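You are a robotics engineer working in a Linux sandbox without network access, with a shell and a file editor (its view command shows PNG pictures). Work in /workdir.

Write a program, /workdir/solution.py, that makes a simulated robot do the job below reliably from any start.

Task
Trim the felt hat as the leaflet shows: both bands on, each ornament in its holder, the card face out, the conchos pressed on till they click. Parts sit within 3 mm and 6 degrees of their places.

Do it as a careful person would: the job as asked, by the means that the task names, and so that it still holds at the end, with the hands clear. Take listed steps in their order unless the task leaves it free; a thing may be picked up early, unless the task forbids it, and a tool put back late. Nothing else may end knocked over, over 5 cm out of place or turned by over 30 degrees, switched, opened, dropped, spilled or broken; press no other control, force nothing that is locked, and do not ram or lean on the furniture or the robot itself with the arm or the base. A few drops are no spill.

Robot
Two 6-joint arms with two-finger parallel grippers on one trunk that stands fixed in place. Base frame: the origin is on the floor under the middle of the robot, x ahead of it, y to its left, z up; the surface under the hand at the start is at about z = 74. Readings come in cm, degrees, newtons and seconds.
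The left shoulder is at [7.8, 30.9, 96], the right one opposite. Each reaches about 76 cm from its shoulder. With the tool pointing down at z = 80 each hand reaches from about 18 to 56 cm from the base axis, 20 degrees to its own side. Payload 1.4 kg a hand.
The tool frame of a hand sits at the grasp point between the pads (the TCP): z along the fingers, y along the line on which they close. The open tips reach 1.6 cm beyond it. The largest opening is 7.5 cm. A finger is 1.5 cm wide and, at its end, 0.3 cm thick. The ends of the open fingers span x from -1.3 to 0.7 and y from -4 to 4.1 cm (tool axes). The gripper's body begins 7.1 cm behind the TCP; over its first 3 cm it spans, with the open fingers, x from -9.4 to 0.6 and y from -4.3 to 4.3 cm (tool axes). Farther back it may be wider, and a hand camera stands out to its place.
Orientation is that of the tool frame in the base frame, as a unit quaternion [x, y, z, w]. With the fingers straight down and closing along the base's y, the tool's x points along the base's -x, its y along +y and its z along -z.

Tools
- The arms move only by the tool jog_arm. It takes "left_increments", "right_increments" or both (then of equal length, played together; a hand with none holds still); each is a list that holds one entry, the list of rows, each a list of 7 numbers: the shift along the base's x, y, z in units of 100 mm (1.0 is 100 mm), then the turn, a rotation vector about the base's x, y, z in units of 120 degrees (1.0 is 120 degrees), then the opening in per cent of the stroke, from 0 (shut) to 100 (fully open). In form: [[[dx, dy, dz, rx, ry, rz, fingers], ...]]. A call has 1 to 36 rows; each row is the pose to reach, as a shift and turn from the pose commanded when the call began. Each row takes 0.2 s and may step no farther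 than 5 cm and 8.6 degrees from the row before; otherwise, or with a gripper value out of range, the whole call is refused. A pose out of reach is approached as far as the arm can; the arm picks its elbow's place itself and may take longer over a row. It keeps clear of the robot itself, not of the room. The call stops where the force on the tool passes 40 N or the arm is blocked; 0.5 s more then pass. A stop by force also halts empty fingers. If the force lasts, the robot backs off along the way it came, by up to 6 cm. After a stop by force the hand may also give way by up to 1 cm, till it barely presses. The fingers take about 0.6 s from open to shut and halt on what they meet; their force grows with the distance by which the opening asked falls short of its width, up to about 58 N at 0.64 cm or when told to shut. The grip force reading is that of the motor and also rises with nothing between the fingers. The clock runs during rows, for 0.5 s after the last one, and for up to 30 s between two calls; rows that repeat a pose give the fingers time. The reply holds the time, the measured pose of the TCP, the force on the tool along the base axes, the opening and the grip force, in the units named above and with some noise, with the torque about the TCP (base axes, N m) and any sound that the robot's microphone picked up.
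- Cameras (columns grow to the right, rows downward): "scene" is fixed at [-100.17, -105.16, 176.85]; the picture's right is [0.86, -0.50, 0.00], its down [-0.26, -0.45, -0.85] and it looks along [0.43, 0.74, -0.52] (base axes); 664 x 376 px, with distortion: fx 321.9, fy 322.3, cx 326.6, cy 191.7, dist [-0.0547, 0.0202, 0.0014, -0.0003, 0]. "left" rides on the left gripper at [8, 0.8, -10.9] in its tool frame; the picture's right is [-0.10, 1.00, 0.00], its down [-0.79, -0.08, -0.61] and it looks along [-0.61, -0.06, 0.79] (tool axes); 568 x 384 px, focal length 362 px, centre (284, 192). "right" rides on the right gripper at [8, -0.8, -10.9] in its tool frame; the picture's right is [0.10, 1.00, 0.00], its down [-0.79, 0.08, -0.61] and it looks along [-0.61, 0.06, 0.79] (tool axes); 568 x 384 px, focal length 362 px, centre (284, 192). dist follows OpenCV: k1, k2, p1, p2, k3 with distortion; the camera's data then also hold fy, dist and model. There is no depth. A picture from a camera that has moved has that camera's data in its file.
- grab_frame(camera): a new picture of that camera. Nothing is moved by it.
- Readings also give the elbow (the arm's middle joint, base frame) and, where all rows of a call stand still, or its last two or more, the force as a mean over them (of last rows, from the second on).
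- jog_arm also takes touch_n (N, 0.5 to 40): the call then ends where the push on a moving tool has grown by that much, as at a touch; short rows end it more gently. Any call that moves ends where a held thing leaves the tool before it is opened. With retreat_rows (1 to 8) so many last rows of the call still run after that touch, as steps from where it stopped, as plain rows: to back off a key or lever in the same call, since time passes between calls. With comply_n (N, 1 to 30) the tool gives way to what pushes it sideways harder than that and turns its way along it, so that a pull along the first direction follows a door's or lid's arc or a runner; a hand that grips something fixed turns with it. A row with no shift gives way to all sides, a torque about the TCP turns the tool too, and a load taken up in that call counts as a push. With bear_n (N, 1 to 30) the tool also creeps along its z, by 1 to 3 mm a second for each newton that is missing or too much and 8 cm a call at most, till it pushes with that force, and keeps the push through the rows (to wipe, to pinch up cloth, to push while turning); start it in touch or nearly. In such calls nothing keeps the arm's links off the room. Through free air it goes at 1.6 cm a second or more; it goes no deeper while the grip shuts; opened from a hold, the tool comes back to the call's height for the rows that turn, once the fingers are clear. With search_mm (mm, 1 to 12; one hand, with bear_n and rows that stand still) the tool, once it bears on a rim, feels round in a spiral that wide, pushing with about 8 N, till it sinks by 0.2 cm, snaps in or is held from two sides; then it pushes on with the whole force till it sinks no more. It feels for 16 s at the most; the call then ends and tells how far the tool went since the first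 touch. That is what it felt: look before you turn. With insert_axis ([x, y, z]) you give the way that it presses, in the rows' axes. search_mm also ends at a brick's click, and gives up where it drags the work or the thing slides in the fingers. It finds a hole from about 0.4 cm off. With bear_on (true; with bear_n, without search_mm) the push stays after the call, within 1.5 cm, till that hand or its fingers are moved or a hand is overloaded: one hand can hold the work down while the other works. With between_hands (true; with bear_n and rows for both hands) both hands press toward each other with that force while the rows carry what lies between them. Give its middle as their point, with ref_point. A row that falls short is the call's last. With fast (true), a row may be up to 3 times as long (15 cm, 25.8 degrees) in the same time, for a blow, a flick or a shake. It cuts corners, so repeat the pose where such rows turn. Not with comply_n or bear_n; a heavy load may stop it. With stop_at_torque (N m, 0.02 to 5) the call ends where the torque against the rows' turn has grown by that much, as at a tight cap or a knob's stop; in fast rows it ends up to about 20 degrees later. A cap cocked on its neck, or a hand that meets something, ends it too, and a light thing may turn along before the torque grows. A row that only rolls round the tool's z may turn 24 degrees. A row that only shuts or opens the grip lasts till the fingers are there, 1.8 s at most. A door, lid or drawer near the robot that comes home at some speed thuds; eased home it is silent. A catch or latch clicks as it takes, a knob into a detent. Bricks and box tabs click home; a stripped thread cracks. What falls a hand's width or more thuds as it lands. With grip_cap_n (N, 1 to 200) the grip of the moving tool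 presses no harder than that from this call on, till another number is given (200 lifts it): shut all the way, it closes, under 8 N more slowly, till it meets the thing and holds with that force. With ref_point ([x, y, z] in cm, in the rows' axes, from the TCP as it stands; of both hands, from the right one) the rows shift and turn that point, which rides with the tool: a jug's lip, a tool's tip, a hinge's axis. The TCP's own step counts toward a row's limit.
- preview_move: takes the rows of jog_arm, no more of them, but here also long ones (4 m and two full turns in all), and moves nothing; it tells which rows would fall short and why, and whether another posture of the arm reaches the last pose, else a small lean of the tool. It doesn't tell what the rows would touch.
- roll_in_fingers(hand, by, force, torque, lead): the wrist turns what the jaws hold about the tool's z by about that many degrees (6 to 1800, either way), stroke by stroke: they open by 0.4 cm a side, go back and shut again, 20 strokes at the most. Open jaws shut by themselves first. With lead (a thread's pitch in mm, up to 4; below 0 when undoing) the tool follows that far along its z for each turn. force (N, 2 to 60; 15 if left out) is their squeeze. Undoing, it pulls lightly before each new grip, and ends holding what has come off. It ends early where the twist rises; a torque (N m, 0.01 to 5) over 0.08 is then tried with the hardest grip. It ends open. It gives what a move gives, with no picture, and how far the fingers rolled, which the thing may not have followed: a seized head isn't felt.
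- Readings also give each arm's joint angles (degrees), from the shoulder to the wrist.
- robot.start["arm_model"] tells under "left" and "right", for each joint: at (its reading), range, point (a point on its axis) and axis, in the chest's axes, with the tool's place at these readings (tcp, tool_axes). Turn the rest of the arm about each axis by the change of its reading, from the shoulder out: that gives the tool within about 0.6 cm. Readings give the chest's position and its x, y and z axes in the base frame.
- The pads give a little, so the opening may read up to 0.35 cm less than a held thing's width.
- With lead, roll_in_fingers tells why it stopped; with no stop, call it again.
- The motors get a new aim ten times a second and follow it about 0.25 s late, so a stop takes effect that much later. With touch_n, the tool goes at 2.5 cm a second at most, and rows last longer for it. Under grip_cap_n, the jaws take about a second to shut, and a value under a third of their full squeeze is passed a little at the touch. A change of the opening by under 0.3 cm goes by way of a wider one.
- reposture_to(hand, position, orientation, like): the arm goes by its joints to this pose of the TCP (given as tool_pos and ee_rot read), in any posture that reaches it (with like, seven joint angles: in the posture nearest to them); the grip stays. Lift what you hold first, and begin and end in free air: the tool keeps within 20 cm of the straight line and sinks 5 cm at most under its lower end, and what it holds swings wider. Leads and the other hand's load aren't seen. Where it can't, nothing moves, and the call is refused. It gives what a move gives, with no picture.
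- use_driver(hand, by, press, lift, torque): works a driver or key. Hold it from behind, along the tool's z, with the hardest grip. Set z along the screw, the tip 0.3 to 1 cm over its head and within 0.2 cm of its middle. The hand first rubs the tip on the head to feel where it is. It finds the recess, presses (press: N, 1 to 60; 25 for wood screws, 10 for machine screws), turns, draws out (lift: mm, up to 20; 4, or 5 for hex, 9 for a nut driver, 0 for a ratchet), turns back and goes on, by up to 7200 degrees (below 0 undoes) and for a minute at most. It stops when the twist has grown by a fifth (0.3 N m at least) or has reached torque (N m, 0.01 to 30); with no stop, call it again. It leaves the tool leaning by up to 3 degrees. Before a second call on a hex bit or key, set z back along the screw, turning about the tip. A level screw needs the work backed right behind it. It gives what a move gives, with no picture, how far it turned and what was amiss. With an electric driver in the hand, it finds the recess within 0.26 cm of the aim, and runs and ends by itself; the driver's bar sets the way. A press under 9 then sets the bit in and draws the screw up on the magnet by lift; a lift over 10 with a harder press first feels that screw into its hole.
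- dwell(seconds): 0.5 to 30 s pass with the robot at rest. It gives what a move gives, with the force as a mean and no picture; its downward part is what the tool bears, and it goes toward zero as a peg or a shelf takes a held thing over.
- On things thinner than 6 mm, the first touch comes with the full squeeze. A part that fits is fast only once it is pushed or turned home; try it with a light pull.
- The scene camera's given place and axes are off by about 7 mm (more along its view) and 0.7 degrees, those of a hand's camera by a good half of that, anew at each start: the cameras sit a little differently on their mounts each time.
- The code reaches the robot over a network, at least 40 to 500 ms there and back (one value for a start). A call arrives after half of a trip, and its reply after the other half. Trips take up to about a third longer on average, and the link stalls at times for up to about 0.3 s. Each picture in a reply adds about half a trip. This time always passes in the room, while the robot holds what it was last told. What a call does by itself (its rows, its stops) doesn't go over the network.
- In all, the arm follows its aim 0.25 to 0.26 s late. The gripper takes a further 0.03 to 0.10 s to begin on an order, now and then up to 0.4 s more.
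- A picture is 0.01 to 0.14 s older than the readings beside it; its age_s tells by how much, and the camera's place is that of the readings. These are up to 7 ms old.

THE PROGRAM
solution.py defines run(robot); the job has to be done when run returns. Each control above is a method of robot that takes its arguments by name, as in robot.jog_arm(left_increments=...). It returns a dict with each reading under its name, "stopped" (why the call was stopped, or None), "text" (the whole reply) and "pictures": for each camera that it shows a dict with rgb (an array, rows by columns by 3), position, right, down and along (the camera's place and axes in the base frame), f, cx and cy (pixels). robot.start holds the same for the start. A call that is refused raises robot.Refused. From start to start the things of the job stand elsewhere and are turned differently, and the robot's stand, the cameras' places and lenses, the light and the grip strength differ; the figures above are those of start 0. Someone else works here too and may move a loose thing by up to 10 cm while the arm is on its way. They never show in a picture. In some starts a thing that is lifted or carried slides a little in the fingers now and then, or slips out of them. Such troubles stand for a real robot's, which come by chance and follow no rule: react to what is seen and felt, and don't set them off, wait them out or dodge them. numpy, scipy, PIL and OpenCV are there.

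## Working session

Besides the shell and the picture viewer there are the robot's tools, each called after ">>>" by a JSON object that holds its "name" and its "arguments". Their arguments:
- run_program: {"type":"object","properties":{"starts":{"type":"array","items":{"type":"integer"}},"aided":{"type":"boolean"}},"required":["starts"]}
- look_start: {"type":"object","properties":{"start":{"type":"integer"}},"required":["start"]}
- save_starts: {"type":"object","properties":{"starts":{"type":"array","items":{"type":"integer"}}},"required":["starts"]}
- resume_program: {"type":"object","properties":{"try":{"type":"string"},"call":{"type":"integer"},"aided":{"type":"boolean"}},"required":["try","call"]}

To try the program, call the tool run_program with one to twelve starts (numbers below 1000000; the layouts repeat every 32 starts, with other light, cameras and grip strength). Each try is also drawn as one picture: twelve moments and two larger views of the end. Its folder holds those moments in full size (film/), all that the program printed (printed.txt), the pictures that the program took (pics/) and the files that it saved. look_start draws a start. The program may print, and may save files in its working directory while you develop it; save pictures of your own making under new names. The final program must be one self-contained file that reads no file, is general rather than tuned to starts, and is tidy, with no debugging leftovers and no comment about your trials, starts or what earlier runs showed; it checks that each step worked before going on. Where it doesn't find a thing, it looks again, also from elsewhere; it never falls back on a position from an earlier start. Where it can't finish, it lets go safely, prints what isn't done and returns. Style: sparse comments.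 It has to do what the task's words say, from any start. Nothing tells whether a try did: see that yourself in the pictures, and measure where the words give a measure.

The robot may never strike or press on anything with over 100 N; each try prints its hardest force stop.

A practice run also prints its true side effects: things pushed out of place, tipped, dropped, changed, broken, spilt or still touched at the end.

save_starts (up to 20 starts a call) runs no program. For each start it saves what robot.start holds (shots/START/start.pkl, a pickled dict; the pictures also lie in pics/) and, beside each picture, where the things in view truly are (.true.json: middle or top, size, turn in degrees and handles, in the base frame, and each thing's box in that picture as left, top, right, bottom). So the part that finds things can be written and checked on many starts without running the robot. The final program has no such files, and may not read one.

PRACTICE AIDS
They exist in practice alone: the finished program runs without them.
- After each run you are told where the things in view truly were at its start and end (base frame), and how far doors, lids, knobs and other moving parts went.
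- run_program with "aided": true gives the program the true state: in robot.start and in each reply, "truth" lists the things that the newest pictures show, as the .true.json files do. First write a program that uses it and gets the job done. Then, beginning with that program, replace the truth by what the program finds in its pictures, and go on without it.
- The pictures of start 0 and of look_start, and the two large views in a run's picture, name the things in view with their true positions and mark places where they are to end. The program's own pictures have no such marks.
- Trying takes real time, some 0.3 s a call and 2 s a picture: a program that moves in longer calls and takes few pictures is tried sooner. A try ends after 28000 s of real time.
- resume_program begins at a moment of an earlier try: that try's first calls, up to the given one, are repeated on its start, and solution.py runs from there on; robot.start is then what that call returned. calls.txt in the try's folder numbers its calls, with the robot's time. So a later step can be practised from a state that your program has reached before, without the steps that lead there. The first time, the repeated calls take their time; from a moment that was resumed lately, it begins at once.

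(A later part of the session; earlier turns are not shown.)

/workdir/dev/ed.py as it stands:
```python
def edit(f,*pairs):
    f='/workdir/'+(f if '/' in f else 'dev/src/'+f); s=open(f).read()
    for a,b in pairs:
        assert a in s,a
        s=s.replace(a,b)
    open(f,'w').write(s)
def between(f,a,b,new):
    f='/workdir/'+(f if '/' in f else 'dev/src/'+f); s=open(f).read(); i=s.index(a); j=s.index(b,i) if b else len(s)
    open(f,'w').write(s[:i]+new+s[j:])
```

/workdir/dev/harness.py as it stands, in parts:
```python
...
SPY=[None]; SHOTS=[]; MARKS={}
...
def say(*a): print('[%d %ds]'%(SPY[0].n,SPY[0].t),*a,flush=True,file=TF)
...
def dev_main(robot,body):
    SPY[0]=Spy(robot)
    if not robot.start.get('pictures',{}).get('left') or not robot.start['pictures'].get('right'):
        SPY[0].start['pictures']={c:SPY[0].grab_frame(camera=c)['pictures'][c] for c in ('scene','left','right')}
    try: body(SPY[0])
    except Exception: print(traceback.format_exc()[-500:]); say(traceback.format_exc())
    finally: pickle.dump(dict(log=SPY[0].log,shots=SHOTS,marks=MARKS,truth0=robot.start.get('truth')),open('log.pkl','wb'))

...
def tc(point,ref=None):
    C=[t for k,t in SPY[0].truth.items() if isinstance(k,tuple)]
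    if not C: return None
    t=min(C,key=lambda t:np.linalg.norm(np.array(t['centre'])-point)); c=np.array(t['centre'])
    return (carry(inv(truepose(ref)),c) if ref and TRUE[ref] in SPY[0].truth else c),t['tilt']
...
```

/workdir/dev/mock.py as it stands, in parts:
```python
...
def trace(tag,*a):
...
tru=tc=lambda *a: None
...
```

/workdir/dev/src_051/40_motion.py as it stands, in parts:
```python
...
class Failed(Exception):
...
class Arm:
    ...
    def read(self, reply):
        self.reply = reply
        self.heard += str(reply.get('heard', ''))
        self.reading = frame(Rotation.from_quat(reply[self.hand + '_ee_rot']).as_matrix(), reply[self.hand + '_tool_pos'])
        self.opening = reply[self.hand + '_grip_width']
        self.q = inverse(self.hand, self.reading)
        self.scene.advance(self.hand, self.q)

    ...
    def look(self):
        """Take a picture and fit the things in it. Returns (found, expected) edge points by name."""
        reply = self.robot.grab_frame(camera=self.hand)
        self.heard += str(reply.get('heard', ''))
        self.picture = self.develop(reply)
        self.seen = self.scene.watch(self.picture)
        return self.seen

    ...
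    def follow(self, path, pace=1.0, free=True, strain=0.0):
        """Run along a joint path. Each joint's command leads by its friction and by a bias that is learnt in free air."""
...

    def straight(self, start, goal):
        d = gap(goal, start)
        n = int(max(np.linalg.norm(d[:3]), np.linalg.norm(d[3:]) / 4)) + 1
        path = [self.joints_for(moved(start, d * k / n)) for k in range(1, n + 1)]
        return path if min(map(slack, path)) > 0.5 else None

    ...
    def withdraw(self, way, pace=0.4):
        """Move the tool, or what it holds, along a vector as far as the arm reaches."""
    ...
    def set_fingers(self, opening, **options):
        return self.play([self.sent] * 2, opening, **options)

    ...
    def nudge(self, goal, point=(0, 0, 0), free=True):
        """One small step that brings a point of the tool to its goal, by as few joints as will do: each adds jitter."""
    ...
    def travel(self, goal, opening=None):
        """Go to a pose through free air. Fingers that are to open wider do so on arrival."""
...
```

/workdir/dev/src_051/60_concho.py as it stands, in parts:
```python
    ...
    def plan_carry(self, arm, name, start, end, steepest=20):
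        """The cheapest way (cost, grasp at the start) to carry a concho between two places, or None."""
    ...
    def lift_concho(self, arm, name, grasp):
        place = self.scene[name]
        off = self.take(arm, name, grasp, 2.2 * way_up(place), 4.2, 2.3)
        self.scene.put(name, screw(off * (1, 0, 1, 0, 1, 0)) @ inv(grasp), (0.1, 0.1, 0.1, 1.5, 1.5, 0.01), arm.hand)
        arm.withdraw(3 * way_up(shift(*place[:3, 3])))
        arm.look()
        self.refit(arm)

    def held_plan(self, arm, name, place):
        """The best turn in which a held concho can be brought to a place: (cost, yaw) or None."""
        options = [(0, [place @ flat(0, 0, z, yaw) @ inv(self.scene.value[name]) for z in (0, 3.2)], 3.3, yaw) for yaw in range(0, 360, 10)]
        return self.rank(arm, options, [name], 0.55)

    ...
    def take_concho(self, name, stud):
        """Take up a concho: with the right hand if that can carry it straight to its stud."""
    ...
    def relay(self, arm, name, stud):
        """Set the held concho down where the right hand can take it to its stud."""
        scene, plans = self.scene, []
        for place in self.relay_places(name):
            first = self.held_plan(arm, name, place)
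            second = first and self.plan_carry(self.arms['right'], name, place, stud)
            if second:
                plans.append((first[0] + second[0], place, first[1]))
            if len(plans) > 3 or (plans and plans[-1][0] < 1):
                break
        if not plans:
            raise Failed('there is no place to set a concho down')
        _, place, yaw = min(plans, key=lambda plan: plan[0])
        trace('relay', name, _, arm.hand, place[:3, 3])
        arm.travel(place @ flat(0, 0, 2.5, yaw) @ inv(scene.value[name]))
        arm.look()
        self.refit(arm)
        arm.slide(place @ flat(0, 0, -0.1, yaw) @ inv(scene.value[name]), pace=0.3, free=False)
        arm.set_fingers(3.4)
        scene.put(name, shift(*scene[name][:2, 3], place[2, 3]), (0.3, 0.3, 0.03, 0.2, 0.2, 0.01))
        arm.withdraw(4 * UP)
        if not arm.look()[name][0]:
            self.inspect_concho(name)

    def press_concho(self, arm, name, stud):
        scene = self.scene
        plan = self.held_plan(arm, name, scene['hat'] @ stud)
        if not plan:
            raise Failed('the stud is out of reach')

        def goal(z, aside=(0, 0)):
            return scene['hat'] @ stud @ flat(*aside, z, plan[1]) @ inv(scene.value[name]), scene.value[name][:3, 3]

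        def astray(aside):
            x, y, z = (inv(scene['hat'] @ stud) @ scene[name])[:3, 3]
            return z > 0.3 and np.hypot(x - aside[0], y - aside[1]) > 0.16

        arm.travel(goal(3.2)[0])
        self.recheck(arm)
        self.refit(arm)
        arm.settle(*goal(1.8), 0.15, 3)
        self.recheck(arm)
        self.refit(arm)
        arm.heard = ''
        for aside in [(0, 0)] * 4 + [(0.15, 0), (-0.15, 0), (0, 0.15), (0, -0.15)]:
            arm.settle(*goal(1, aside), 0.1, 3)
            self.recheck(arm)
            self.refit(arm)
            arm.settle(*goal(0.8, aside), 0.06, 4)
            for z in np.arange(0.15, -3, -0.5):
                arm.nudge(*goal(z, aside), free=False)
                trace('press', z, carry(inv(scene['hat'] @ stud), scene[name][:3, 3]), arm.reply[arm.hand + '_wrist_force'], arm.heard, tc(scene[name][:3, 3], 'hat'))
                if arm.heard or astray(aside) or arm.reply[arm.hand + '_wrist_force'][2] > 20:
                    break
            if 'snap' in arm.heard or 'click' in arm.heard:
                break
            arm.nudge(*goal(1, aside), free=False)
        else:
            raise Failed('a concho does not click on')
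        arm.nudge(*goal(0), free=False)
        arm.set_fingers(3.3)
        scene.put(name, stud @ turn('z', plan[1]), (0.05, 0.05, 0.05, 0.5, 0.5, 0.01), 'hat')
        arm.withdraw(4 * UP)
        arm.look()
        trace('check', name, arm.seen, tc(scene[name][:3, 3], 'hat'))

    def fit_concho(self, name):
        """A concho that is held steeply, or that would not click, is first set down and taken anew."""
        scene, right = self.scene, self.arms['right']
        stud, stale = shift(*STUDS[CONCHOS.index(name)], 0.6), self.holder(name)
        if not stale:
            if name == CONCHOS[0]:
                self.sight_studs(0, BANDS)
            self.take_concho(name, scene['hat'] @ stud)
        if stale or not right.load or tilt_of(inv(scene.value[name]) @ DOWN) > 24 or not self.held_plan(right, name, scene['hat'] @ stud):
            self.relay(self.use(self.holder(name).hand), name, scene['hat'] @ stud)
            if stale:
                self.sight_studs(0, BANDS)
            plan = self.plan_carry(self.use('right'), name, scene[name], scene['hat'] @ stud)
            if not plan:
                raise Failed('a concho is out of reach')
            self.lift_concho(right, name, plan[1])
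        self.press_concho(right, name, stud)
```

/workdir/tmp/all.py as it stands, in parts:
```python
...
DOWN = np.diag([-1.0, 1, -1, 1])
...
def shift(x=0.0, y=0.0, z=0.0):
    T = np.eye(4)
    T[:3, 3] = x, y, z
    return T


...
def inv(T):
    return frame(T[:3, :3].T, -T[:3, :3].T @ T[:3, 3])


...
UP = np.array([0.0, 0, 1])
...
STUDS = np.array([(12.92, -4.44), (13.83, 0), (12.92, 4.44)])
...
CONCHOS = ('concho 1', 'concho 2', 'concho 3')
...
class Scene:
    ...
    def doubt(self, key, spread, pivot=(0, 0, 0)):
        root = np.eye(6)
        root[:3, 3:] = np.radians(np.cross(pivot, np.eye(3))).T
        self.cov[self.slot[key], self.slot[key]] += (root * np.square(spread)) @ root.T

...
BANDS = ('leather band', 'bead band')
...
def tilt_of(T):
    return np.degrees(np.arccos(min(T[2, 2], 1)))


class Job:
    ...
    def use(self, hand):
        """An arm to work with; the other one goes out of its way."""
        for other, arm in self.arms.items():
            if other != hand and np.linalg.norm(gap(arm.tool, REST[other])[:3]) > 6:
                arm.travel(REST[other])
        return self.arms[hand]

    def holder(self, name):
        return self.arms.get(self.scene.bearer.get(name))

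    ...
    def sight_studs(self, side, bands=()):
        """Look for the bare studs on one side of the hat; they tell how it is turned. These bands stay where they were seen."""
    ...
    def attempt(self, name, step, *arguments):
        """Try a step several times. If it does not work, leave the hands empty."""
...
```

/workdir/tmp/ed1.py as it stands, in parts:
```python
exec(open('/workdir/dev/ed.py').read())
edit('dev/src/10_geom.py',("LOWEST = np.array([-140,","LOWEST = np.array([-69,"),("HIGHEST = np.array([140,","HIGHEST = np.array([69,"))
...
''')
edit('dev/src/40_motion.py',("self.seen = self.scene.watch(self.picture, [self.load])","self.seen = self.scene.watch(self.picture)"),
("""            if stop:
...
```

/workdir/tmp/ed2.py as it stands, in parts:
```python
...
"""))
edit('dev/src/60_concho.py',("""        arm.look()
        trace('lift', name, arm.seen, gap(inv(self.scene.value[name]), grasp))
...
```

View /workdir/tmp/a.png

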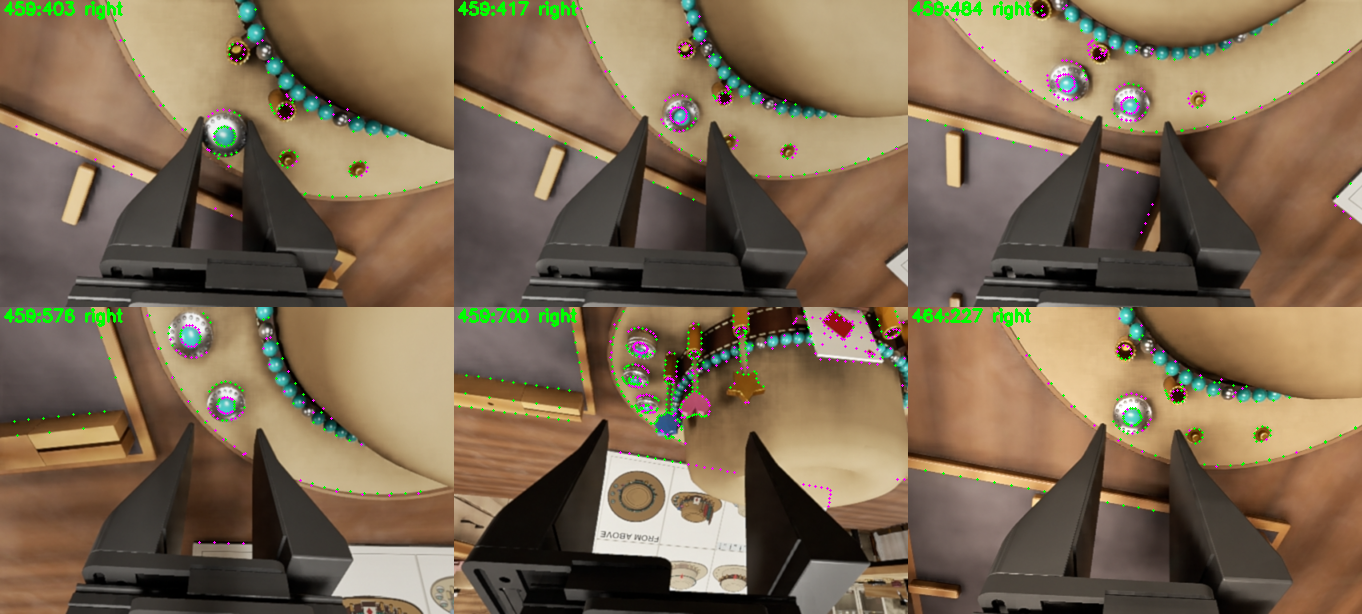

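```bash
cd /workdir; export OMP_NUM_THREADS=1; cat > tmp/e.py <<'E'
exec(open('/workdir/dev/ed.py').read())
edit('60_concho.py',
('''        arm.travel(goal(3.2)[0])
''','''        def fast():
            return arm.heard.rfind('snap') > arm.heard.rfind('pop')

        arm.travel(goal(3.2)[0])
'''),
('''                if arm.heard or astray(aside)''','''                if fast() or astray(aside)'''),
('''            if 'snap' in arm.heard or 'click' in arm.heard:
                break
''','''            arm.relax()
            if fast():
                break
'''),
('''        arm.nudge(*goal(0), free=False)
        arm.set_fingers(3.3)
''','''        arm.set_fingers(3.3)
'''),
('''        arm.withdraw(4 * UP)
        arm.look()
        trace('check', name, arm.seen, tc(scene[name][:3, 3], 'hat'))
''','''        arm.withdraw(4 * UP)
        if not fast():
            scene.doubt(name, (0.25, 0.25, 0.05, 4, 4, 0))
        arm.look()
        trace('check', name, arm.seen, tc(scene[name][:3, 3], 'hat'))
        if not fast():
            raise Failed('a concho has come off its stud again')
'''))
between('60_concho.py','    def fit_concho(self, name):',None,'''    def retake_concho(self, name, stud):
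        right = self.use('right')
        plan = self.plan_carry(right, name, self.scene[name], self.scene['hat'] @ stud)
        if not plan:
            raise Failed('a concho is out of reach')
        self.lift_concho(right, name, plan[1])

    def fit_concho(self, name):
        """A concho that is held steeply, or that would not click, is first set down and taken anew."""
        scene, right = self.scene, self.arms['right']
        stud, stale = shift(*STUDS[CONCHOS.index(name)], 0.6), self.holder(name)
        if scene.bearer.get(name) == 'hat':
            self.retake_concho(name, stud)
        elif not stale:
            if name == CONCHOS[0]:
                self.sight_studs(0, BANDS)
            self.take_concho(name, scene['hat'] @ stud)
        if stale or not right.load or tilt_of(inv(scene.value[name]) @ DOWN) > 24 or not self.held_plan(right, name, scene['hat'] @ stud):
            self.relay(self.use(self.holder(name).hand), name, scene['hat'] @ stud)
            if stale:
                self.sight_studs(0, BANDS)
            self.retake_concho(name, stud)
        self.press_concho(right, name, stud)
''')
edit('40_motion.py',('''    def straight(self, start, goal):''','''    def relax(self):
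        """Stop pressing, without moving."""
        self.follow([self.q], free=False)

    def straight(self, start, goal):'''))
E
python3 tmp/e.py
cat > dev/k4.py <<'E'
_sf=Arm.set_fingers; ONCE=[1]
def sf(self,opening,**kw):
    # test of the recovery: pull the first concho off again before it is let go
    if opening==3.3 and self.load=='concho 1' and ONCE:
        ONCE.pop()
        for _ in range(3):
            if 'pop' not in self.heard: self.nudge(shift(z=0.3)@self.tool,free=False)
        say('PULLED',self.heard,tru('hat'))
    return _sf(self,opening,**kw)
Arm.set_fingers=sf
def body(r):
    job=Job(r)
    job.attempt('survey',job.survey); job.attempt('hat',job.turn_hat)
    for n in BANDS: job.attempt(n,job.fit_band,n)
    job.attempt('sweep',job.sweep); job.attempt('hat',job.place_hat,99)
    for n in CONCHOS: job.attempt(n,job.fit_concho,n)
    print(job.done[-3:],[e['r']['heard'] for e in SPY[0].log if e['r'].get('heard')])
def run(robot): dev_main(robot,body)
E
dev/build.sh final; python3 dev/lint.py; timeout 100 python3 dev/mock.py "[8]"; dev/build.sh k4
```

```text
2306 solution.py
unused def run
unused def __contains__
unused def __getitem__
long lines [] lines 2306
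8 clock 913 cpu 15 | leat l 0.3, bead r 0.8, card 2.3, c1 l 0.0 t0, relay 0.8, c2 l 0.0 t0, relay 0.0, c3 r 0.3 t0, star 0.3, heart 0.0, daisy 0.1, flower 0.4, red 0.0, teal 0.1, pheasant 0.1
2445 solution.py
```

```bash
cd /workdir && tail -60 solution.py && cat dev/build.sh && cat dev/src/60_concho.py
```

```text
    if not robot.start.get('pictures',{}).get('left') or not robot.start['pictures'].get('right'):
        SPY[0].start['pictures']={c:SPY[0].grab_frame(camera=c)['pictures'][c] for c in ('scene','left','right')}
    try: body(SPY[0])
    except Exception: print(traceback.format_exc()[-500:]); say(traceback.format_exc())
    finally: pickle.dump(dict(log=SPY[0].log,shots=SHOTS,marks=MARKS,truth0=robot.start.get('truth')),open('log.pkl','wb'))

def setup(robot):
    sc=Scene(); A={h:Arm(robot,sc,h) for h in HANDS}
    for h in HANDS: sc.track('fingers',A[h].picture)
    for n in ('feather board','pick board','hat','leather band','bead band'): sc.put(n,truepose(n),(.05,.05,.02,.03,.03,.4))
    for n in ('leather band','bead band'):
        if np.hypot(*(sc[n]-sc['hat'])[:2,3])<3: sc.put(n,SEATS[n][1]@turn('z',heading(sc[n])-heading(sc['hat'])),(.1,.1,.03,.1,.1,1),'hat')
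    for n,(b,x) in RACKS.items(): sc.put(n,shift(x,11.78,.8),(.06,.06,.02,2.5,2.5,4),b)
    for h,b in (('left','feather board'),('right','pick board')):
        c=carry(sc[b],(0,-4,0))
        for dx,dy,z,yaw in ((-1,0,99,0),(0,4,96,-55),(0,-4,96,55)):
            A[h].travel(aim((c[0]+dx,c[1]+dy,z),yaw),7.5); r=A[h].look(); sc.track('fingers',A[h].picture)
    if TRUE['leaflet'] in SPY[0].truth: sc.put('leaflet',truepose('leaflet'),(.1,.1,.02,.03,.03,.6))
    return sc,A
def where(n,ref='leather band'):
    t=SPY[0].truth[TRUE[n]]; return carry(inv(truepose(ref)),t['centre']),t['yaw']-SPY[0].truth[TRUE[ref]]['yaw'],t['tilt'],t['foot_top_z'][0]

def fmt(x,name=None):
    if isinstance(x,dict): return cnt(x,name,'leather band','hat','feather board','pick board')
    if isinstance(x,(float,np.floating)): return '%.2f'%x
    if isinstance(x,(tuple,list)): return '('+' '.join(fmt(y) for y in x)+')'
    return str(x)
def trace(tag,*a):
    name=a[0] if a and isinstance(a[0],str) else None
    try: extra=where(name) if name in RACKS and TRUE[name] in SPY[0].truth else (tru(name),) if name in TRUE and tru(name) else ()
    except Exception: extra=()
    say(tag,*[fmt(x,name) for x in a],*(['|'] if extra else []),*map(fmt,extra))
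    if tag=='FAILED': print(SPY[0].n,int(SPY[0].t),tag,*a,flush=True)
def tc(point,ref=None):
    C=[t for k,t in SPY[0].truth.items() if isinstance(k,tuple)]
    if not C: return None
    t=min(C,key=lambda t:np.linalg.norm(np.array(t['centre'])-point)); c=np.array(t['centre'])
    return (carry(inv(truepose(ref)),c) if ref and TRUE[ref] in SPY[0].truth else c),t['tilt']
def setup_job(robot):
    job=Job(robot); job.scene,job.arms=setup(robot); return job

Job.misfit=lambda self,name: gap(inv(self.seat(name)) @ self.scene[name], np.eye(4))
_sf=Arm.set_fingers; ONCE=[1]
def sf(self,opening,**kw):
    # test of the recovery: pull the first concho off again before it is let go
    if opening==3.3 and self.load=='concho 1' and ONCE:
        ONCE.pop()
        for _ in range(3):
            if 'pop' not in self.heard: self.nudge(shift(z=0.3)@self.tool,free=False)
        say('PULLED',self.heard,tru('hat'))
    return _sf(self,opening,**kw)
Arm.set_fingers=sf
def body(r):
    job=Job(r)
    job.attempt('survey',job.survey); job.attempt('hat',job.turn_hat)
    for n in BANDS: job.attempt(n,job.fit_band,n)
    job.attempt('sweep',job.sweep); job.attempt('hat',job.place_hat,99)
    for n in CONCHOS: job.attempt(n,job.fit_concho,n)
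    print(job.done[-3:],[e['r']['heard'] for e in SPY[0].log if e['r'].get('heard')])
def run(robot): dev_main(robot,body)
#!/bin/bash
# build.sh NAME: dev build with harness + dev/NAME.py ; build.sh final: clean build
cd /workdir
if [ "$1" = final ]; then cat dev/src/[0-9]*.py | grep -v '^ *trace(' > solution.py; else cat dev/src/[0-9]*.py dev/harness.py dev/$1.py > solution.py; fi
python3 -m py_compile solution.py && wc -l solution.py

    # ------------------------------------------------------------ the conchos

    def concho_rests(self, eye, ray):
        """The poses in which a concho could rest with its stone on this ray: flat, or leaning on a board's rim."""
        def stone(z):
            return eye + ray * (TABLE + z - eye[2]) / ray[2]

        rests = [shift(*stone(1.0)[:2], TABLE)]
        for board in (self.scene[name] for name in BOARDS):
            local = carry(inv(board), stone(1.35))[:2]
            outside = np.abs(local) - (12.5, 15)
            if outside.max() < 0.6:
                rests = [shift(*stone(1.86)[:2], TABLE + 0.86)]
            if -0.3 < outside.max() < 2.2:
                away = heading(board) + np.degrees(np.arctan2(*(np.sign(local) * (outside == outside.max()))[::-1]))
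                rests.append(flat(*stone(1.4), away) @ turn('y', 25) @ shift(z=-1))
        return rests

    def concho_sightings(self, picture):
        """The poses in which a picture may show a concho that is not known yet."""
        scene = self.scene
        scene.advance(picture.hand, picture.q)
        camera = scene.camera(picture.hand)
        for u, radius in picture.turquoise_spots():
            ray = carry(camera, np.r_[(u - picture.centre) / picture.focal, 1]) - camera[:3, 3]
            depth = (TABLE + 1.3 - camera[2, 3]) / min(ray[2], -0.1)
            point = camera[:3, 3] + depth * ray
            if 0.25 < radius * depth / picture.focal < 0.75 and scene.clear_line(camera[:3, 3], point + UP):
                yield from (pose for pose in self.concho_rests(camera[:3, 3], ray)
                            if all(np.linalg.norm((scene[name] - pose)[:2, 3]) > 2.2 for name in CONCHOS if name in scene))

    def spot_conchos(self, picture):
        scene = self.scene
        for pose in self.concho_sightings(picture):
            for name in [name for name in CONCHOS if name not in scene][:1]:
                trial = scene.copy()
                trial.put(name, pose, (0.25, 0.25, 0.1, 1, 4, 0.01) if tilt_of(pose) > 5 else (0.25, 0.25, 0.03, 0.2, 0.2, 0.01))
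                found = trial.track(name, picture)[0]
                trace('spot', pose[:3, 3], tilt_of(pose), found)
                if found >= KINDS[name].enough:
                    scene.adopt(trial)

    def sweep(self):
        """Look over the table till all conchos are known."""
        for hand, *view in SWEEP:
            if not all(name in self.scene for name in CONCHOS):
                self.spot_conchos(self.glance(self.use(hand), *view))

    def find_concho(self, name):
        self.sweep()
        if name not in self.scene:
            raise Failed('a concho is not to be found')

    def inspect_concho(self, name, again=True):
        """Look at a concho from close by and from two sides, and settle how it rests. It may have been shifted."""
        scene, pictures, tracked, trials = self.scene, [], [], []
        point = carry(scene[name], UP)
        arm = self.use('left' if point[1] > 0 else 'right')
        scene.doubt(name, (0.5, 0.5, 0, 0, 0, 0))
        for side in np.array([1, -1]) * (35 + 15 * self.misses):
            if seen := arm.view(point, arm.bearing(point) + side * np.array([1, 0.5, 1.7, 0, 2.3, 3]), 32 - 4 * self.misses, 19, [name]):
                self.check_round(point, seen)
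                tracked += [(len(pictures), scene[name])] * (seen[name][0] > 20)
                pictures.append(arm.picture)
        scene.forget(name)
        if not pictures:
            return self.find_concho(name)
        sightings = [(k, pose) for k, picture in enumerate(pictures) for pose in self.concho_sightings(picture)
                     if np.linalg.norm(pose[:2, 3] - point[:2]) < 14]
        for k, pose in sightings or tracked:
            trial = scene.copy()
            trial.put(name, pose, (0.25, 0.25, 0.12, 1.5, 5, 0.01) if tilt_of(pose) > 5 else (0.25, 0.25, 0.03, 0.2, 0.2, 0.01))
            trials.append((sum(trial.track(name, picture)[0] for picture in pictures[k:] + pictures[:k]), trial))
        found, trial = max(trials, key=lambda trial: trial[0], default=(0, None))
        trace('inspect', name, [(count, round(tilt_of(trial[name]))) for count, trial in trials], trial and trial[name][:3, 3], tc(point))
        if found < KINDS[name].enough:
            raise Failed('a concho is not where it was')
        scene.adopt(trial)
        if again and np.linalg.norm(scene[name][:2, 3] - point[:2]) > 3:
            self.inspect_concho(name, False)

    def rim_grasp(self, arm, name, place, pitch, opening):
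        """The best grasp with this pitch round a concho at a place: (cost, grasp) or None."""
        grasps = [tip_grasp((0, 0, 0.2), yaw, pitch) for yaw in range(0, 360, 15)]
        sights = np.linspace([(place @ grasp @ MOUNT[arm.hand])[:3, 3] for grasp in grasps], place[:3, 3], 12)
        options = [(abs(pitch) / 25 + 2 * hidden, [place @ shift(*z * way_up(place)) @ grasp for z in (0, 4.2)], opening, grasp)
                   for grasp, hidden in zip(grasps, robot_solid(sights).min(0) < 0.8)]
        return self.rank(arm, options, [name], 0.55)

    def plan_carry(self, arm, name, start, end, steepest=20):
        """The cheapest way (cost, grasp at the start) to carry a concho between two places, or None."""
        plans = []
        for pitch in (0, 10, -10, 20, -20, -25, -29, 30, -33, -37, 38):
            if abs(pitch) > steepest or (plans and abs(pitch) / 12.5 > min(plan[0] for plan in plans)):
                break
            taking = self.rim_grasp(arm, name, start, pitch, 3.9)
            leaving = taking and self.rim_grasp(arm, name, end, pitch, 3.3)
            if leaving:
                plans.append((taking[0] + leaving[0], taking[1]))
        return min(plans, key=lambda plan: plan[0], default=None)

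    def relay_places(self, name):
        """Flat free places, those that suit both arms first."""
        P = np.array([(x, y, z) for x in range(26, 56, 2) for y in range(-20, 28, 2) for z in (TABLE, TABLE + 0.86)])
        rings = np.r_[oval(1.8, 1.8, -0.1, 8)[0], oval(3, 3, 1.6, 12)[0], oval(2.6, 2.6, 0.6, 12)[0]]
        d = self.scene.distance(P[:, None] + rings, [name])
        P = P[(d[:, :8] < 0).all(1) & (d[:, 8:] > 0.5).all(1)]
        far = np.max([np.linalg.norm((P - BASE[hand])[:, :2], axis=1) for hand in HANDS], 0)
        cost = np.maximum(far, 44) - 1.5 * np.minimum(self.scene.distance(P + 8 * UP, [name], 7), 7)
        return [shift(*p) for p in P[np.argsort(cost)][:60:3]]

    def lift_concho(self, arm, name, grasp):
        place = self.scene[name]
        off = self.take(arm, name, grasp, 2.2 * way_up(place), 4.2, 2.3)
        self.scene.put(name, screw(off * (1, 0, 1, 0, 1, 0)) @ inv(grasp), (0.1, 0.1, 0.1, 1.5, 1.5, 0.01), arm.hand)
        arm.withdraw(3 * way_up(shift(*place[:3, 3])))
        arm.look()
        self.refit(arm)

    def held_plan(self, arm, name, place):
        """The best turn in which a held concho can be brought to a place: (cost, yaw) or None."""
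        options = [(0, [place @ flat(0, 0, z, yaw) @ inv(self.scene.value[name]) for z in (0, 3.2)], 3.3, yaw) for yaw in range(0, 360, 10)]
        return self.rank(arm, options, [name], 0.55)

    def plan_fetch(self, name, start, dearest):
        """A way (cost, grasp, hand) to take up a concho from this place and set it down near the hat, or None."""
        plans = []
        for hand in sorted(HANDS, key=lambda hand: np.linalg.norm(start[:3, 3] - BASE[hand])):
            arm = self.arms[hand]
            if all(plan[0] > 4 for plan in plans) and (lift := self.plan_carry(arm, name, start, start, 40)) and lift[0] < 2 * dearest:
                plans += [(*plan, hand) for end in self.relay_places(name)[:12:3] if (plan := self.plan_carry(arm, name, start, end, 40))]
        return min(plans, key=lambda plan: plan[0], default=None)

    def push_ways(self, name):
        """Straight ways over the free table, each with how far it ends from a place where a concho can be grasped."""
        start, ways = self.scene[name][:3, 3] * (1, 1, 0) + TABLE * UP, []
        funnel = np.array([oval(r, r, 0.7, 10)[0] for r in np.linspace(0.6 if tilt_of(self.scene[name]) > 5 else 1.5, 1.5, 10)])
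        for length, angle in itertools.product((3.5, 5.5, 8, 11, 14), np.radians(range(0, 360, 15))):
            way = length * np.array([np.cos(angle), np.sin(angle), 0])
            if self.scene.distance(np.linspace(start + 2 * unit(way), start + way, 10)[:, None] + funnel, [name]).min() > 0.3:
                ways.append(way)
        ends = (start + way for way in ways)
        near = (end for end in ends if end[0] > 20.5 and min(np.linalg.norm((end - base)[:2]) for base in BASE.values()) < 61)
        good = list(itertools.islice((end for end in near if self.plan_fetch(name, shift(*end), 4)), 8))
        return [(min(np.linalg.norm(start + way - end) for end in good), way) for way in ways if good]

    def push_concho(self, name):
        """Push a concho that no hand can grasp along the table, with the flat of the shut fingers. They may rise as they go."""
        scene, plans = self.scene, []

        def stroke(way, side, pitch, leans, count):
            """Tool poses from just behind the concho to the way's end, with the concho's place as their origin."""
            for part in np.linspace(0, 1, count):
                lean = np.interp(part, (0, 1), leans)
                R = turn('z', np.degrees(np.arctan2(way[1], way[0]))) @ turn('y', lean) @ aim((0, 0, 0), side, pitch)
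                behind = 1.45 + 0.5 * np.tan(np.radians(max(lean, 0))) + 0.7 * (1 - part)
                yield shift(*part * way - behind * unit(way) + 0.25 * UP) @ R @ shift(-0.05, 0, -1.42)

        def there(T, height=0):
            return shift(*scene[name][:2, 3], TABLE + height) @ T

        ways = [(left, way) for left, way in self.push_ways(name) if left < 5]
        for hand, arm in self.arms.items():
            options = []
            for (left, way), side, pitch, lean in itertools.product(ways, (90, -90), (0, 10, -10, 18, -18, 28, -28),
                                                                    (-25, -12, 0, 15, 26, 35, 42, 48, 54, 59)):
                if slack(arm.joints_for(there(next(stroke(way, side, pitch, (lean, lean), 1))))) > 2:
                    for leans in ((lean, lean), (lean, 0.75 * lean), (lean, 0.45 * lean)):
                        poses = list(stroke(way, side, pitch, leans, 3))
                        cost = left + np.linalg.norm(way) / 8 + abs(lean) / 40 + abs(pitch) / 15
                        options.append((cost, [there(poses[0], 2), *map(there, poses)], 0, (way, side, pitch, leans)))
            if plan := self.rank(arm, options, [name], 0.6):
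                plans.append((*plan, hand))
        if not plans:
            raise Hopeless('a concho is out of reach')
        _, plan, hand = min(plans, key=lambda plan: plan[0])
        trace('plan drag', name, hand, [_], plan[0], plan[3][0], plan[1:])
        arm, poses = self.use(hand), list(stroke(*plan, 8))
        arm.travel(there(poses[0], 2), 0)
        for height in (2, 1.2, 0):
            arm.settle(there(poses[0], height), TIPS, 0.15, 3)
            seen = arm.look()
            trace('over', name, seen, scene[name][:3, 3], carry(arm.tool, 1.42 * UP), tc(scene[name][:3, 3]))
            if height == 2:
                self.check_round(scene[name][:3, 3], seen)
                if seen[name][1] > 15 and not seen[name][0]:
                    raise Moved(name)
        path = [arm.joints_for(there(T)) for T in poses]
        arm.follow(list(itertools.takewhile(lambda q: slack(q) > 0, path)), 0.2)
        scene.put(name, shift(*scene[name][:2, 3] + plan[0][:2], TABLE))
        arm.withdraw(3 * UP - 0.5 * unit(plan[0]))
        self.inspect_concho(name)

    def take_concho(self, name, stud):
        """Take up a concho: with the right hand if that can carry it straight to its stud."""
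        scene = self.scene
        if name not in scene:
            self.find_concho(name)
        self.inspect_concho(name)
        for _ in range(5):
            direct = tilt_of(scene[name]) < 5 and self.plan_carry(self.arms['right'], name, scene[name], stud)
            plan = (*direct, 'right') if direct and direct[0] < 4 else self.plan_fetch(name, scene[name], 8)
            if plan:
                trace('fetch', name, plan[0], plan[2], tilt_of(plan[1] @ DOWN))
                return self.lift_concho(self.use(plan[2]), name, plan[1])
            self.push_concho(name)
        raise Failed('a concho is out of reach')

    def relay(self, arm, name, stud):
        """Set the held concho down where the right hand can take it to its stud."""
        scene, plans = self.scene, []
        for place in self.relay_places(name):
            first = self.held_plan(arm, name, place)
            second = first and self.plan_carry(self.arms['right'], name, place, stud)
            if second:
                plans.append((first[0] + second[0], place, first[1]))
            if len(plans) > 3 or (plans and plans[-1][0] < 1):
                break
        if not plans:
            raise Failed('there is no place to set a concho down')
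        _, place, yaw = min(plans, key=lambda plan: plan[0])
        trace('relay', name, _, arm.hand, place[:3, 3])
        arm.travel(place @ flat(0, 0, 2.5, yaw) @ inv(scene.value[name]))
        arm.look()
        self.refit(arm)
        arm.slide(place @ flat(0, 0, -0.1, yaw) @ inv(scene.value[name]), pace=0.3, free=False)
        arm.set_fingers(3.4)
        scene.put(name, shift(*scene[name][:2, 3], place[2, 3]), (0.3, 0.3, 0.03, 0.2, 0.2, 0.01))
        arm.withdraw(4 * UP)
        if not arm.look()[name][0]:
            self.inspect_concho(name)

    def press_concho(self, arm, name, stud):
        scene = self.scene
        plan = self.held_plan(arm, name, scene['hat'] @ stud)
        if not plan:
            raise Failed('the stud is out of reach')

        def goal(z, aside=(0, 0)):
            return scene['hat'] @ stud @ flat(*aside, z, plan[1]) @ inv(scene.value[name]), scene.value[name][:3, 3]

        def astray(aside):
            x, y, z = (inv(scene['hat'] @ stud) @ scene[name])[:3, 3]
            return z > 0.3 and np.hypot(x - aside[0], y - aside[1]) > 0.16

        def fast():
            return arm.heard.rfind('snap') > arm.heard.rfind('pop')

        arm.travel(goal(3.2)[0])
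        self.recheck(arm)
        self.refit(arm)
        arm.settle(*goal(1.8), 0.15, 3)
        self.recheck(arm)
        self.refit(arm)
        arm.heard = ''
        for aside in [(0, 0)] * 4 + [(0.15, 0), (-0.15, 0), (0, 0.15), (0, -0.15)]:
            arm.settle(*goal(1, aside), 0.1, 3)
            self.recheck(arm)
            self.refit(arm)
            arm.settle(*goal(0.8, aside), 0.06, 4)
            for z in np.arange(0.15, -3, -0.5):
                arm.nudge(*goal(z, aside), free=False)
                trace('press', z, carry(inv(scene['hat'] @ stud), scene[name][:3, 3]), arm.reply[arm.hand + '_wrist_force'], arm.heard, tc(scene[name][:3, 3], 'hat'))
                if fast() or astray(aside) or arm.reply[arm.hand + '_wrist_force'][2] > 20:
                    break
            arm.relax()
            if fast():
                break
            arm.nudge(*goal(1, aside), free=False)
        else:
            raise Failed('a concho does not click on')
        arm.set_fingers(3.3)
        scene.put(name, stud @ turn('z', plan[1]), (0.05, 0.05, 0.05, 0.5, 0.5, 0.01), 'hat')
        arm.withdraw(4 * UP)
        if not fast():
            scene.doubt(name, (0.25, 0.25, 0.05, 4, 4, 0))
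        arm.look()
        trace('check', name, arm.seen, tc(scene[name][:3, 3], 'hat'))
        if not fast():
            raise Failed('a concho has come off its stud again')

    def retake_concho(self, name, stud):
        right = self.use('right')
        plan = self.plan_carry(right, name, self.scene[name], self.scene['hat'] @ stud)
        if not plan:
            raise Failed('a concho is out of reach')
        self.lift_concho(right, name, plan[1])

    def fit_concho(self, name):
        """A concho that is held steeply, or that would not click, is first set down and taken anew."""
        scene, right = self.scene, self.arms['right']
        stud, stale = shift(*STUDS[CONCHOS.index(name)], 0.6), self.holder(name)
        if scene.bearer.get(name) == 'hat':
            self.retake_concho(name, stud)
        elif not stale:
            if name == CONCHOS[0]:
                self.sight_studs(0, BANDS)
            self.take_concho(name, scene['hat'] @ stud)
        if stale or not right.load or tilt_of(inv(scene.value[name]) @ DOWN) > 24 or not self.held_plan(right, name, scene['hat'] @ stud):
            self.relay(self.use(self.holder(name).hand), name, scene['hat'] @ stud)
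            if stale:
                self.sight_studs(0, BANDS)
            self.retake_concho(name, stud)
        self.press_concho(right, name, stud)
```

```bash
cd /workdir && grep -n "def relax" -A22 dev/src/40_motion.py && ls runs | tail -3
```

```text
167:    def relax(self):
168-        """Stop pressing, without moving."""
169-        self.follow([self.q], free=False)
170-
171-    def straight(self, start, goal):
172-        d = gap(goal, start)
173-        n = int(max(np.linalg.norm(d[:3]), np.linalg.norm(d[3:]) / 4)) + 1
174-        path = [self.joints_for(moved(start, d * k / n)) for k in range(1, n + 1)]
175-        return path if min(map(slack, path)) > 0.5 else None
176-
177-    def slide(self, goal, pace=0.6, free=True):
178-        path = self.straight(self.tool, goal)
179-        if path is None:
180-            raise Failed('a place is out of reach')
181-        return self.follow(path, pace, free)
182-
183-    def withdraw(self, way, pace=0.4):
184-        """Move the tool, or what it holds, along a vector as far as the arm reaches."""
185-        start, point = self.tool, self.scene.value[self.load][:3, 3] if self.load else TIPS
186-        for part in np.arange(1, 0.1, -0.1):
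187-            goal = self.eased(shift(*part * way) @ start, min(12, 3 * np.linalg.norm(way)), point)
188-            if path := self.straight(start, goal):
189-                self.follow(path, pace)
051_start476
051_start478
051_start479
```

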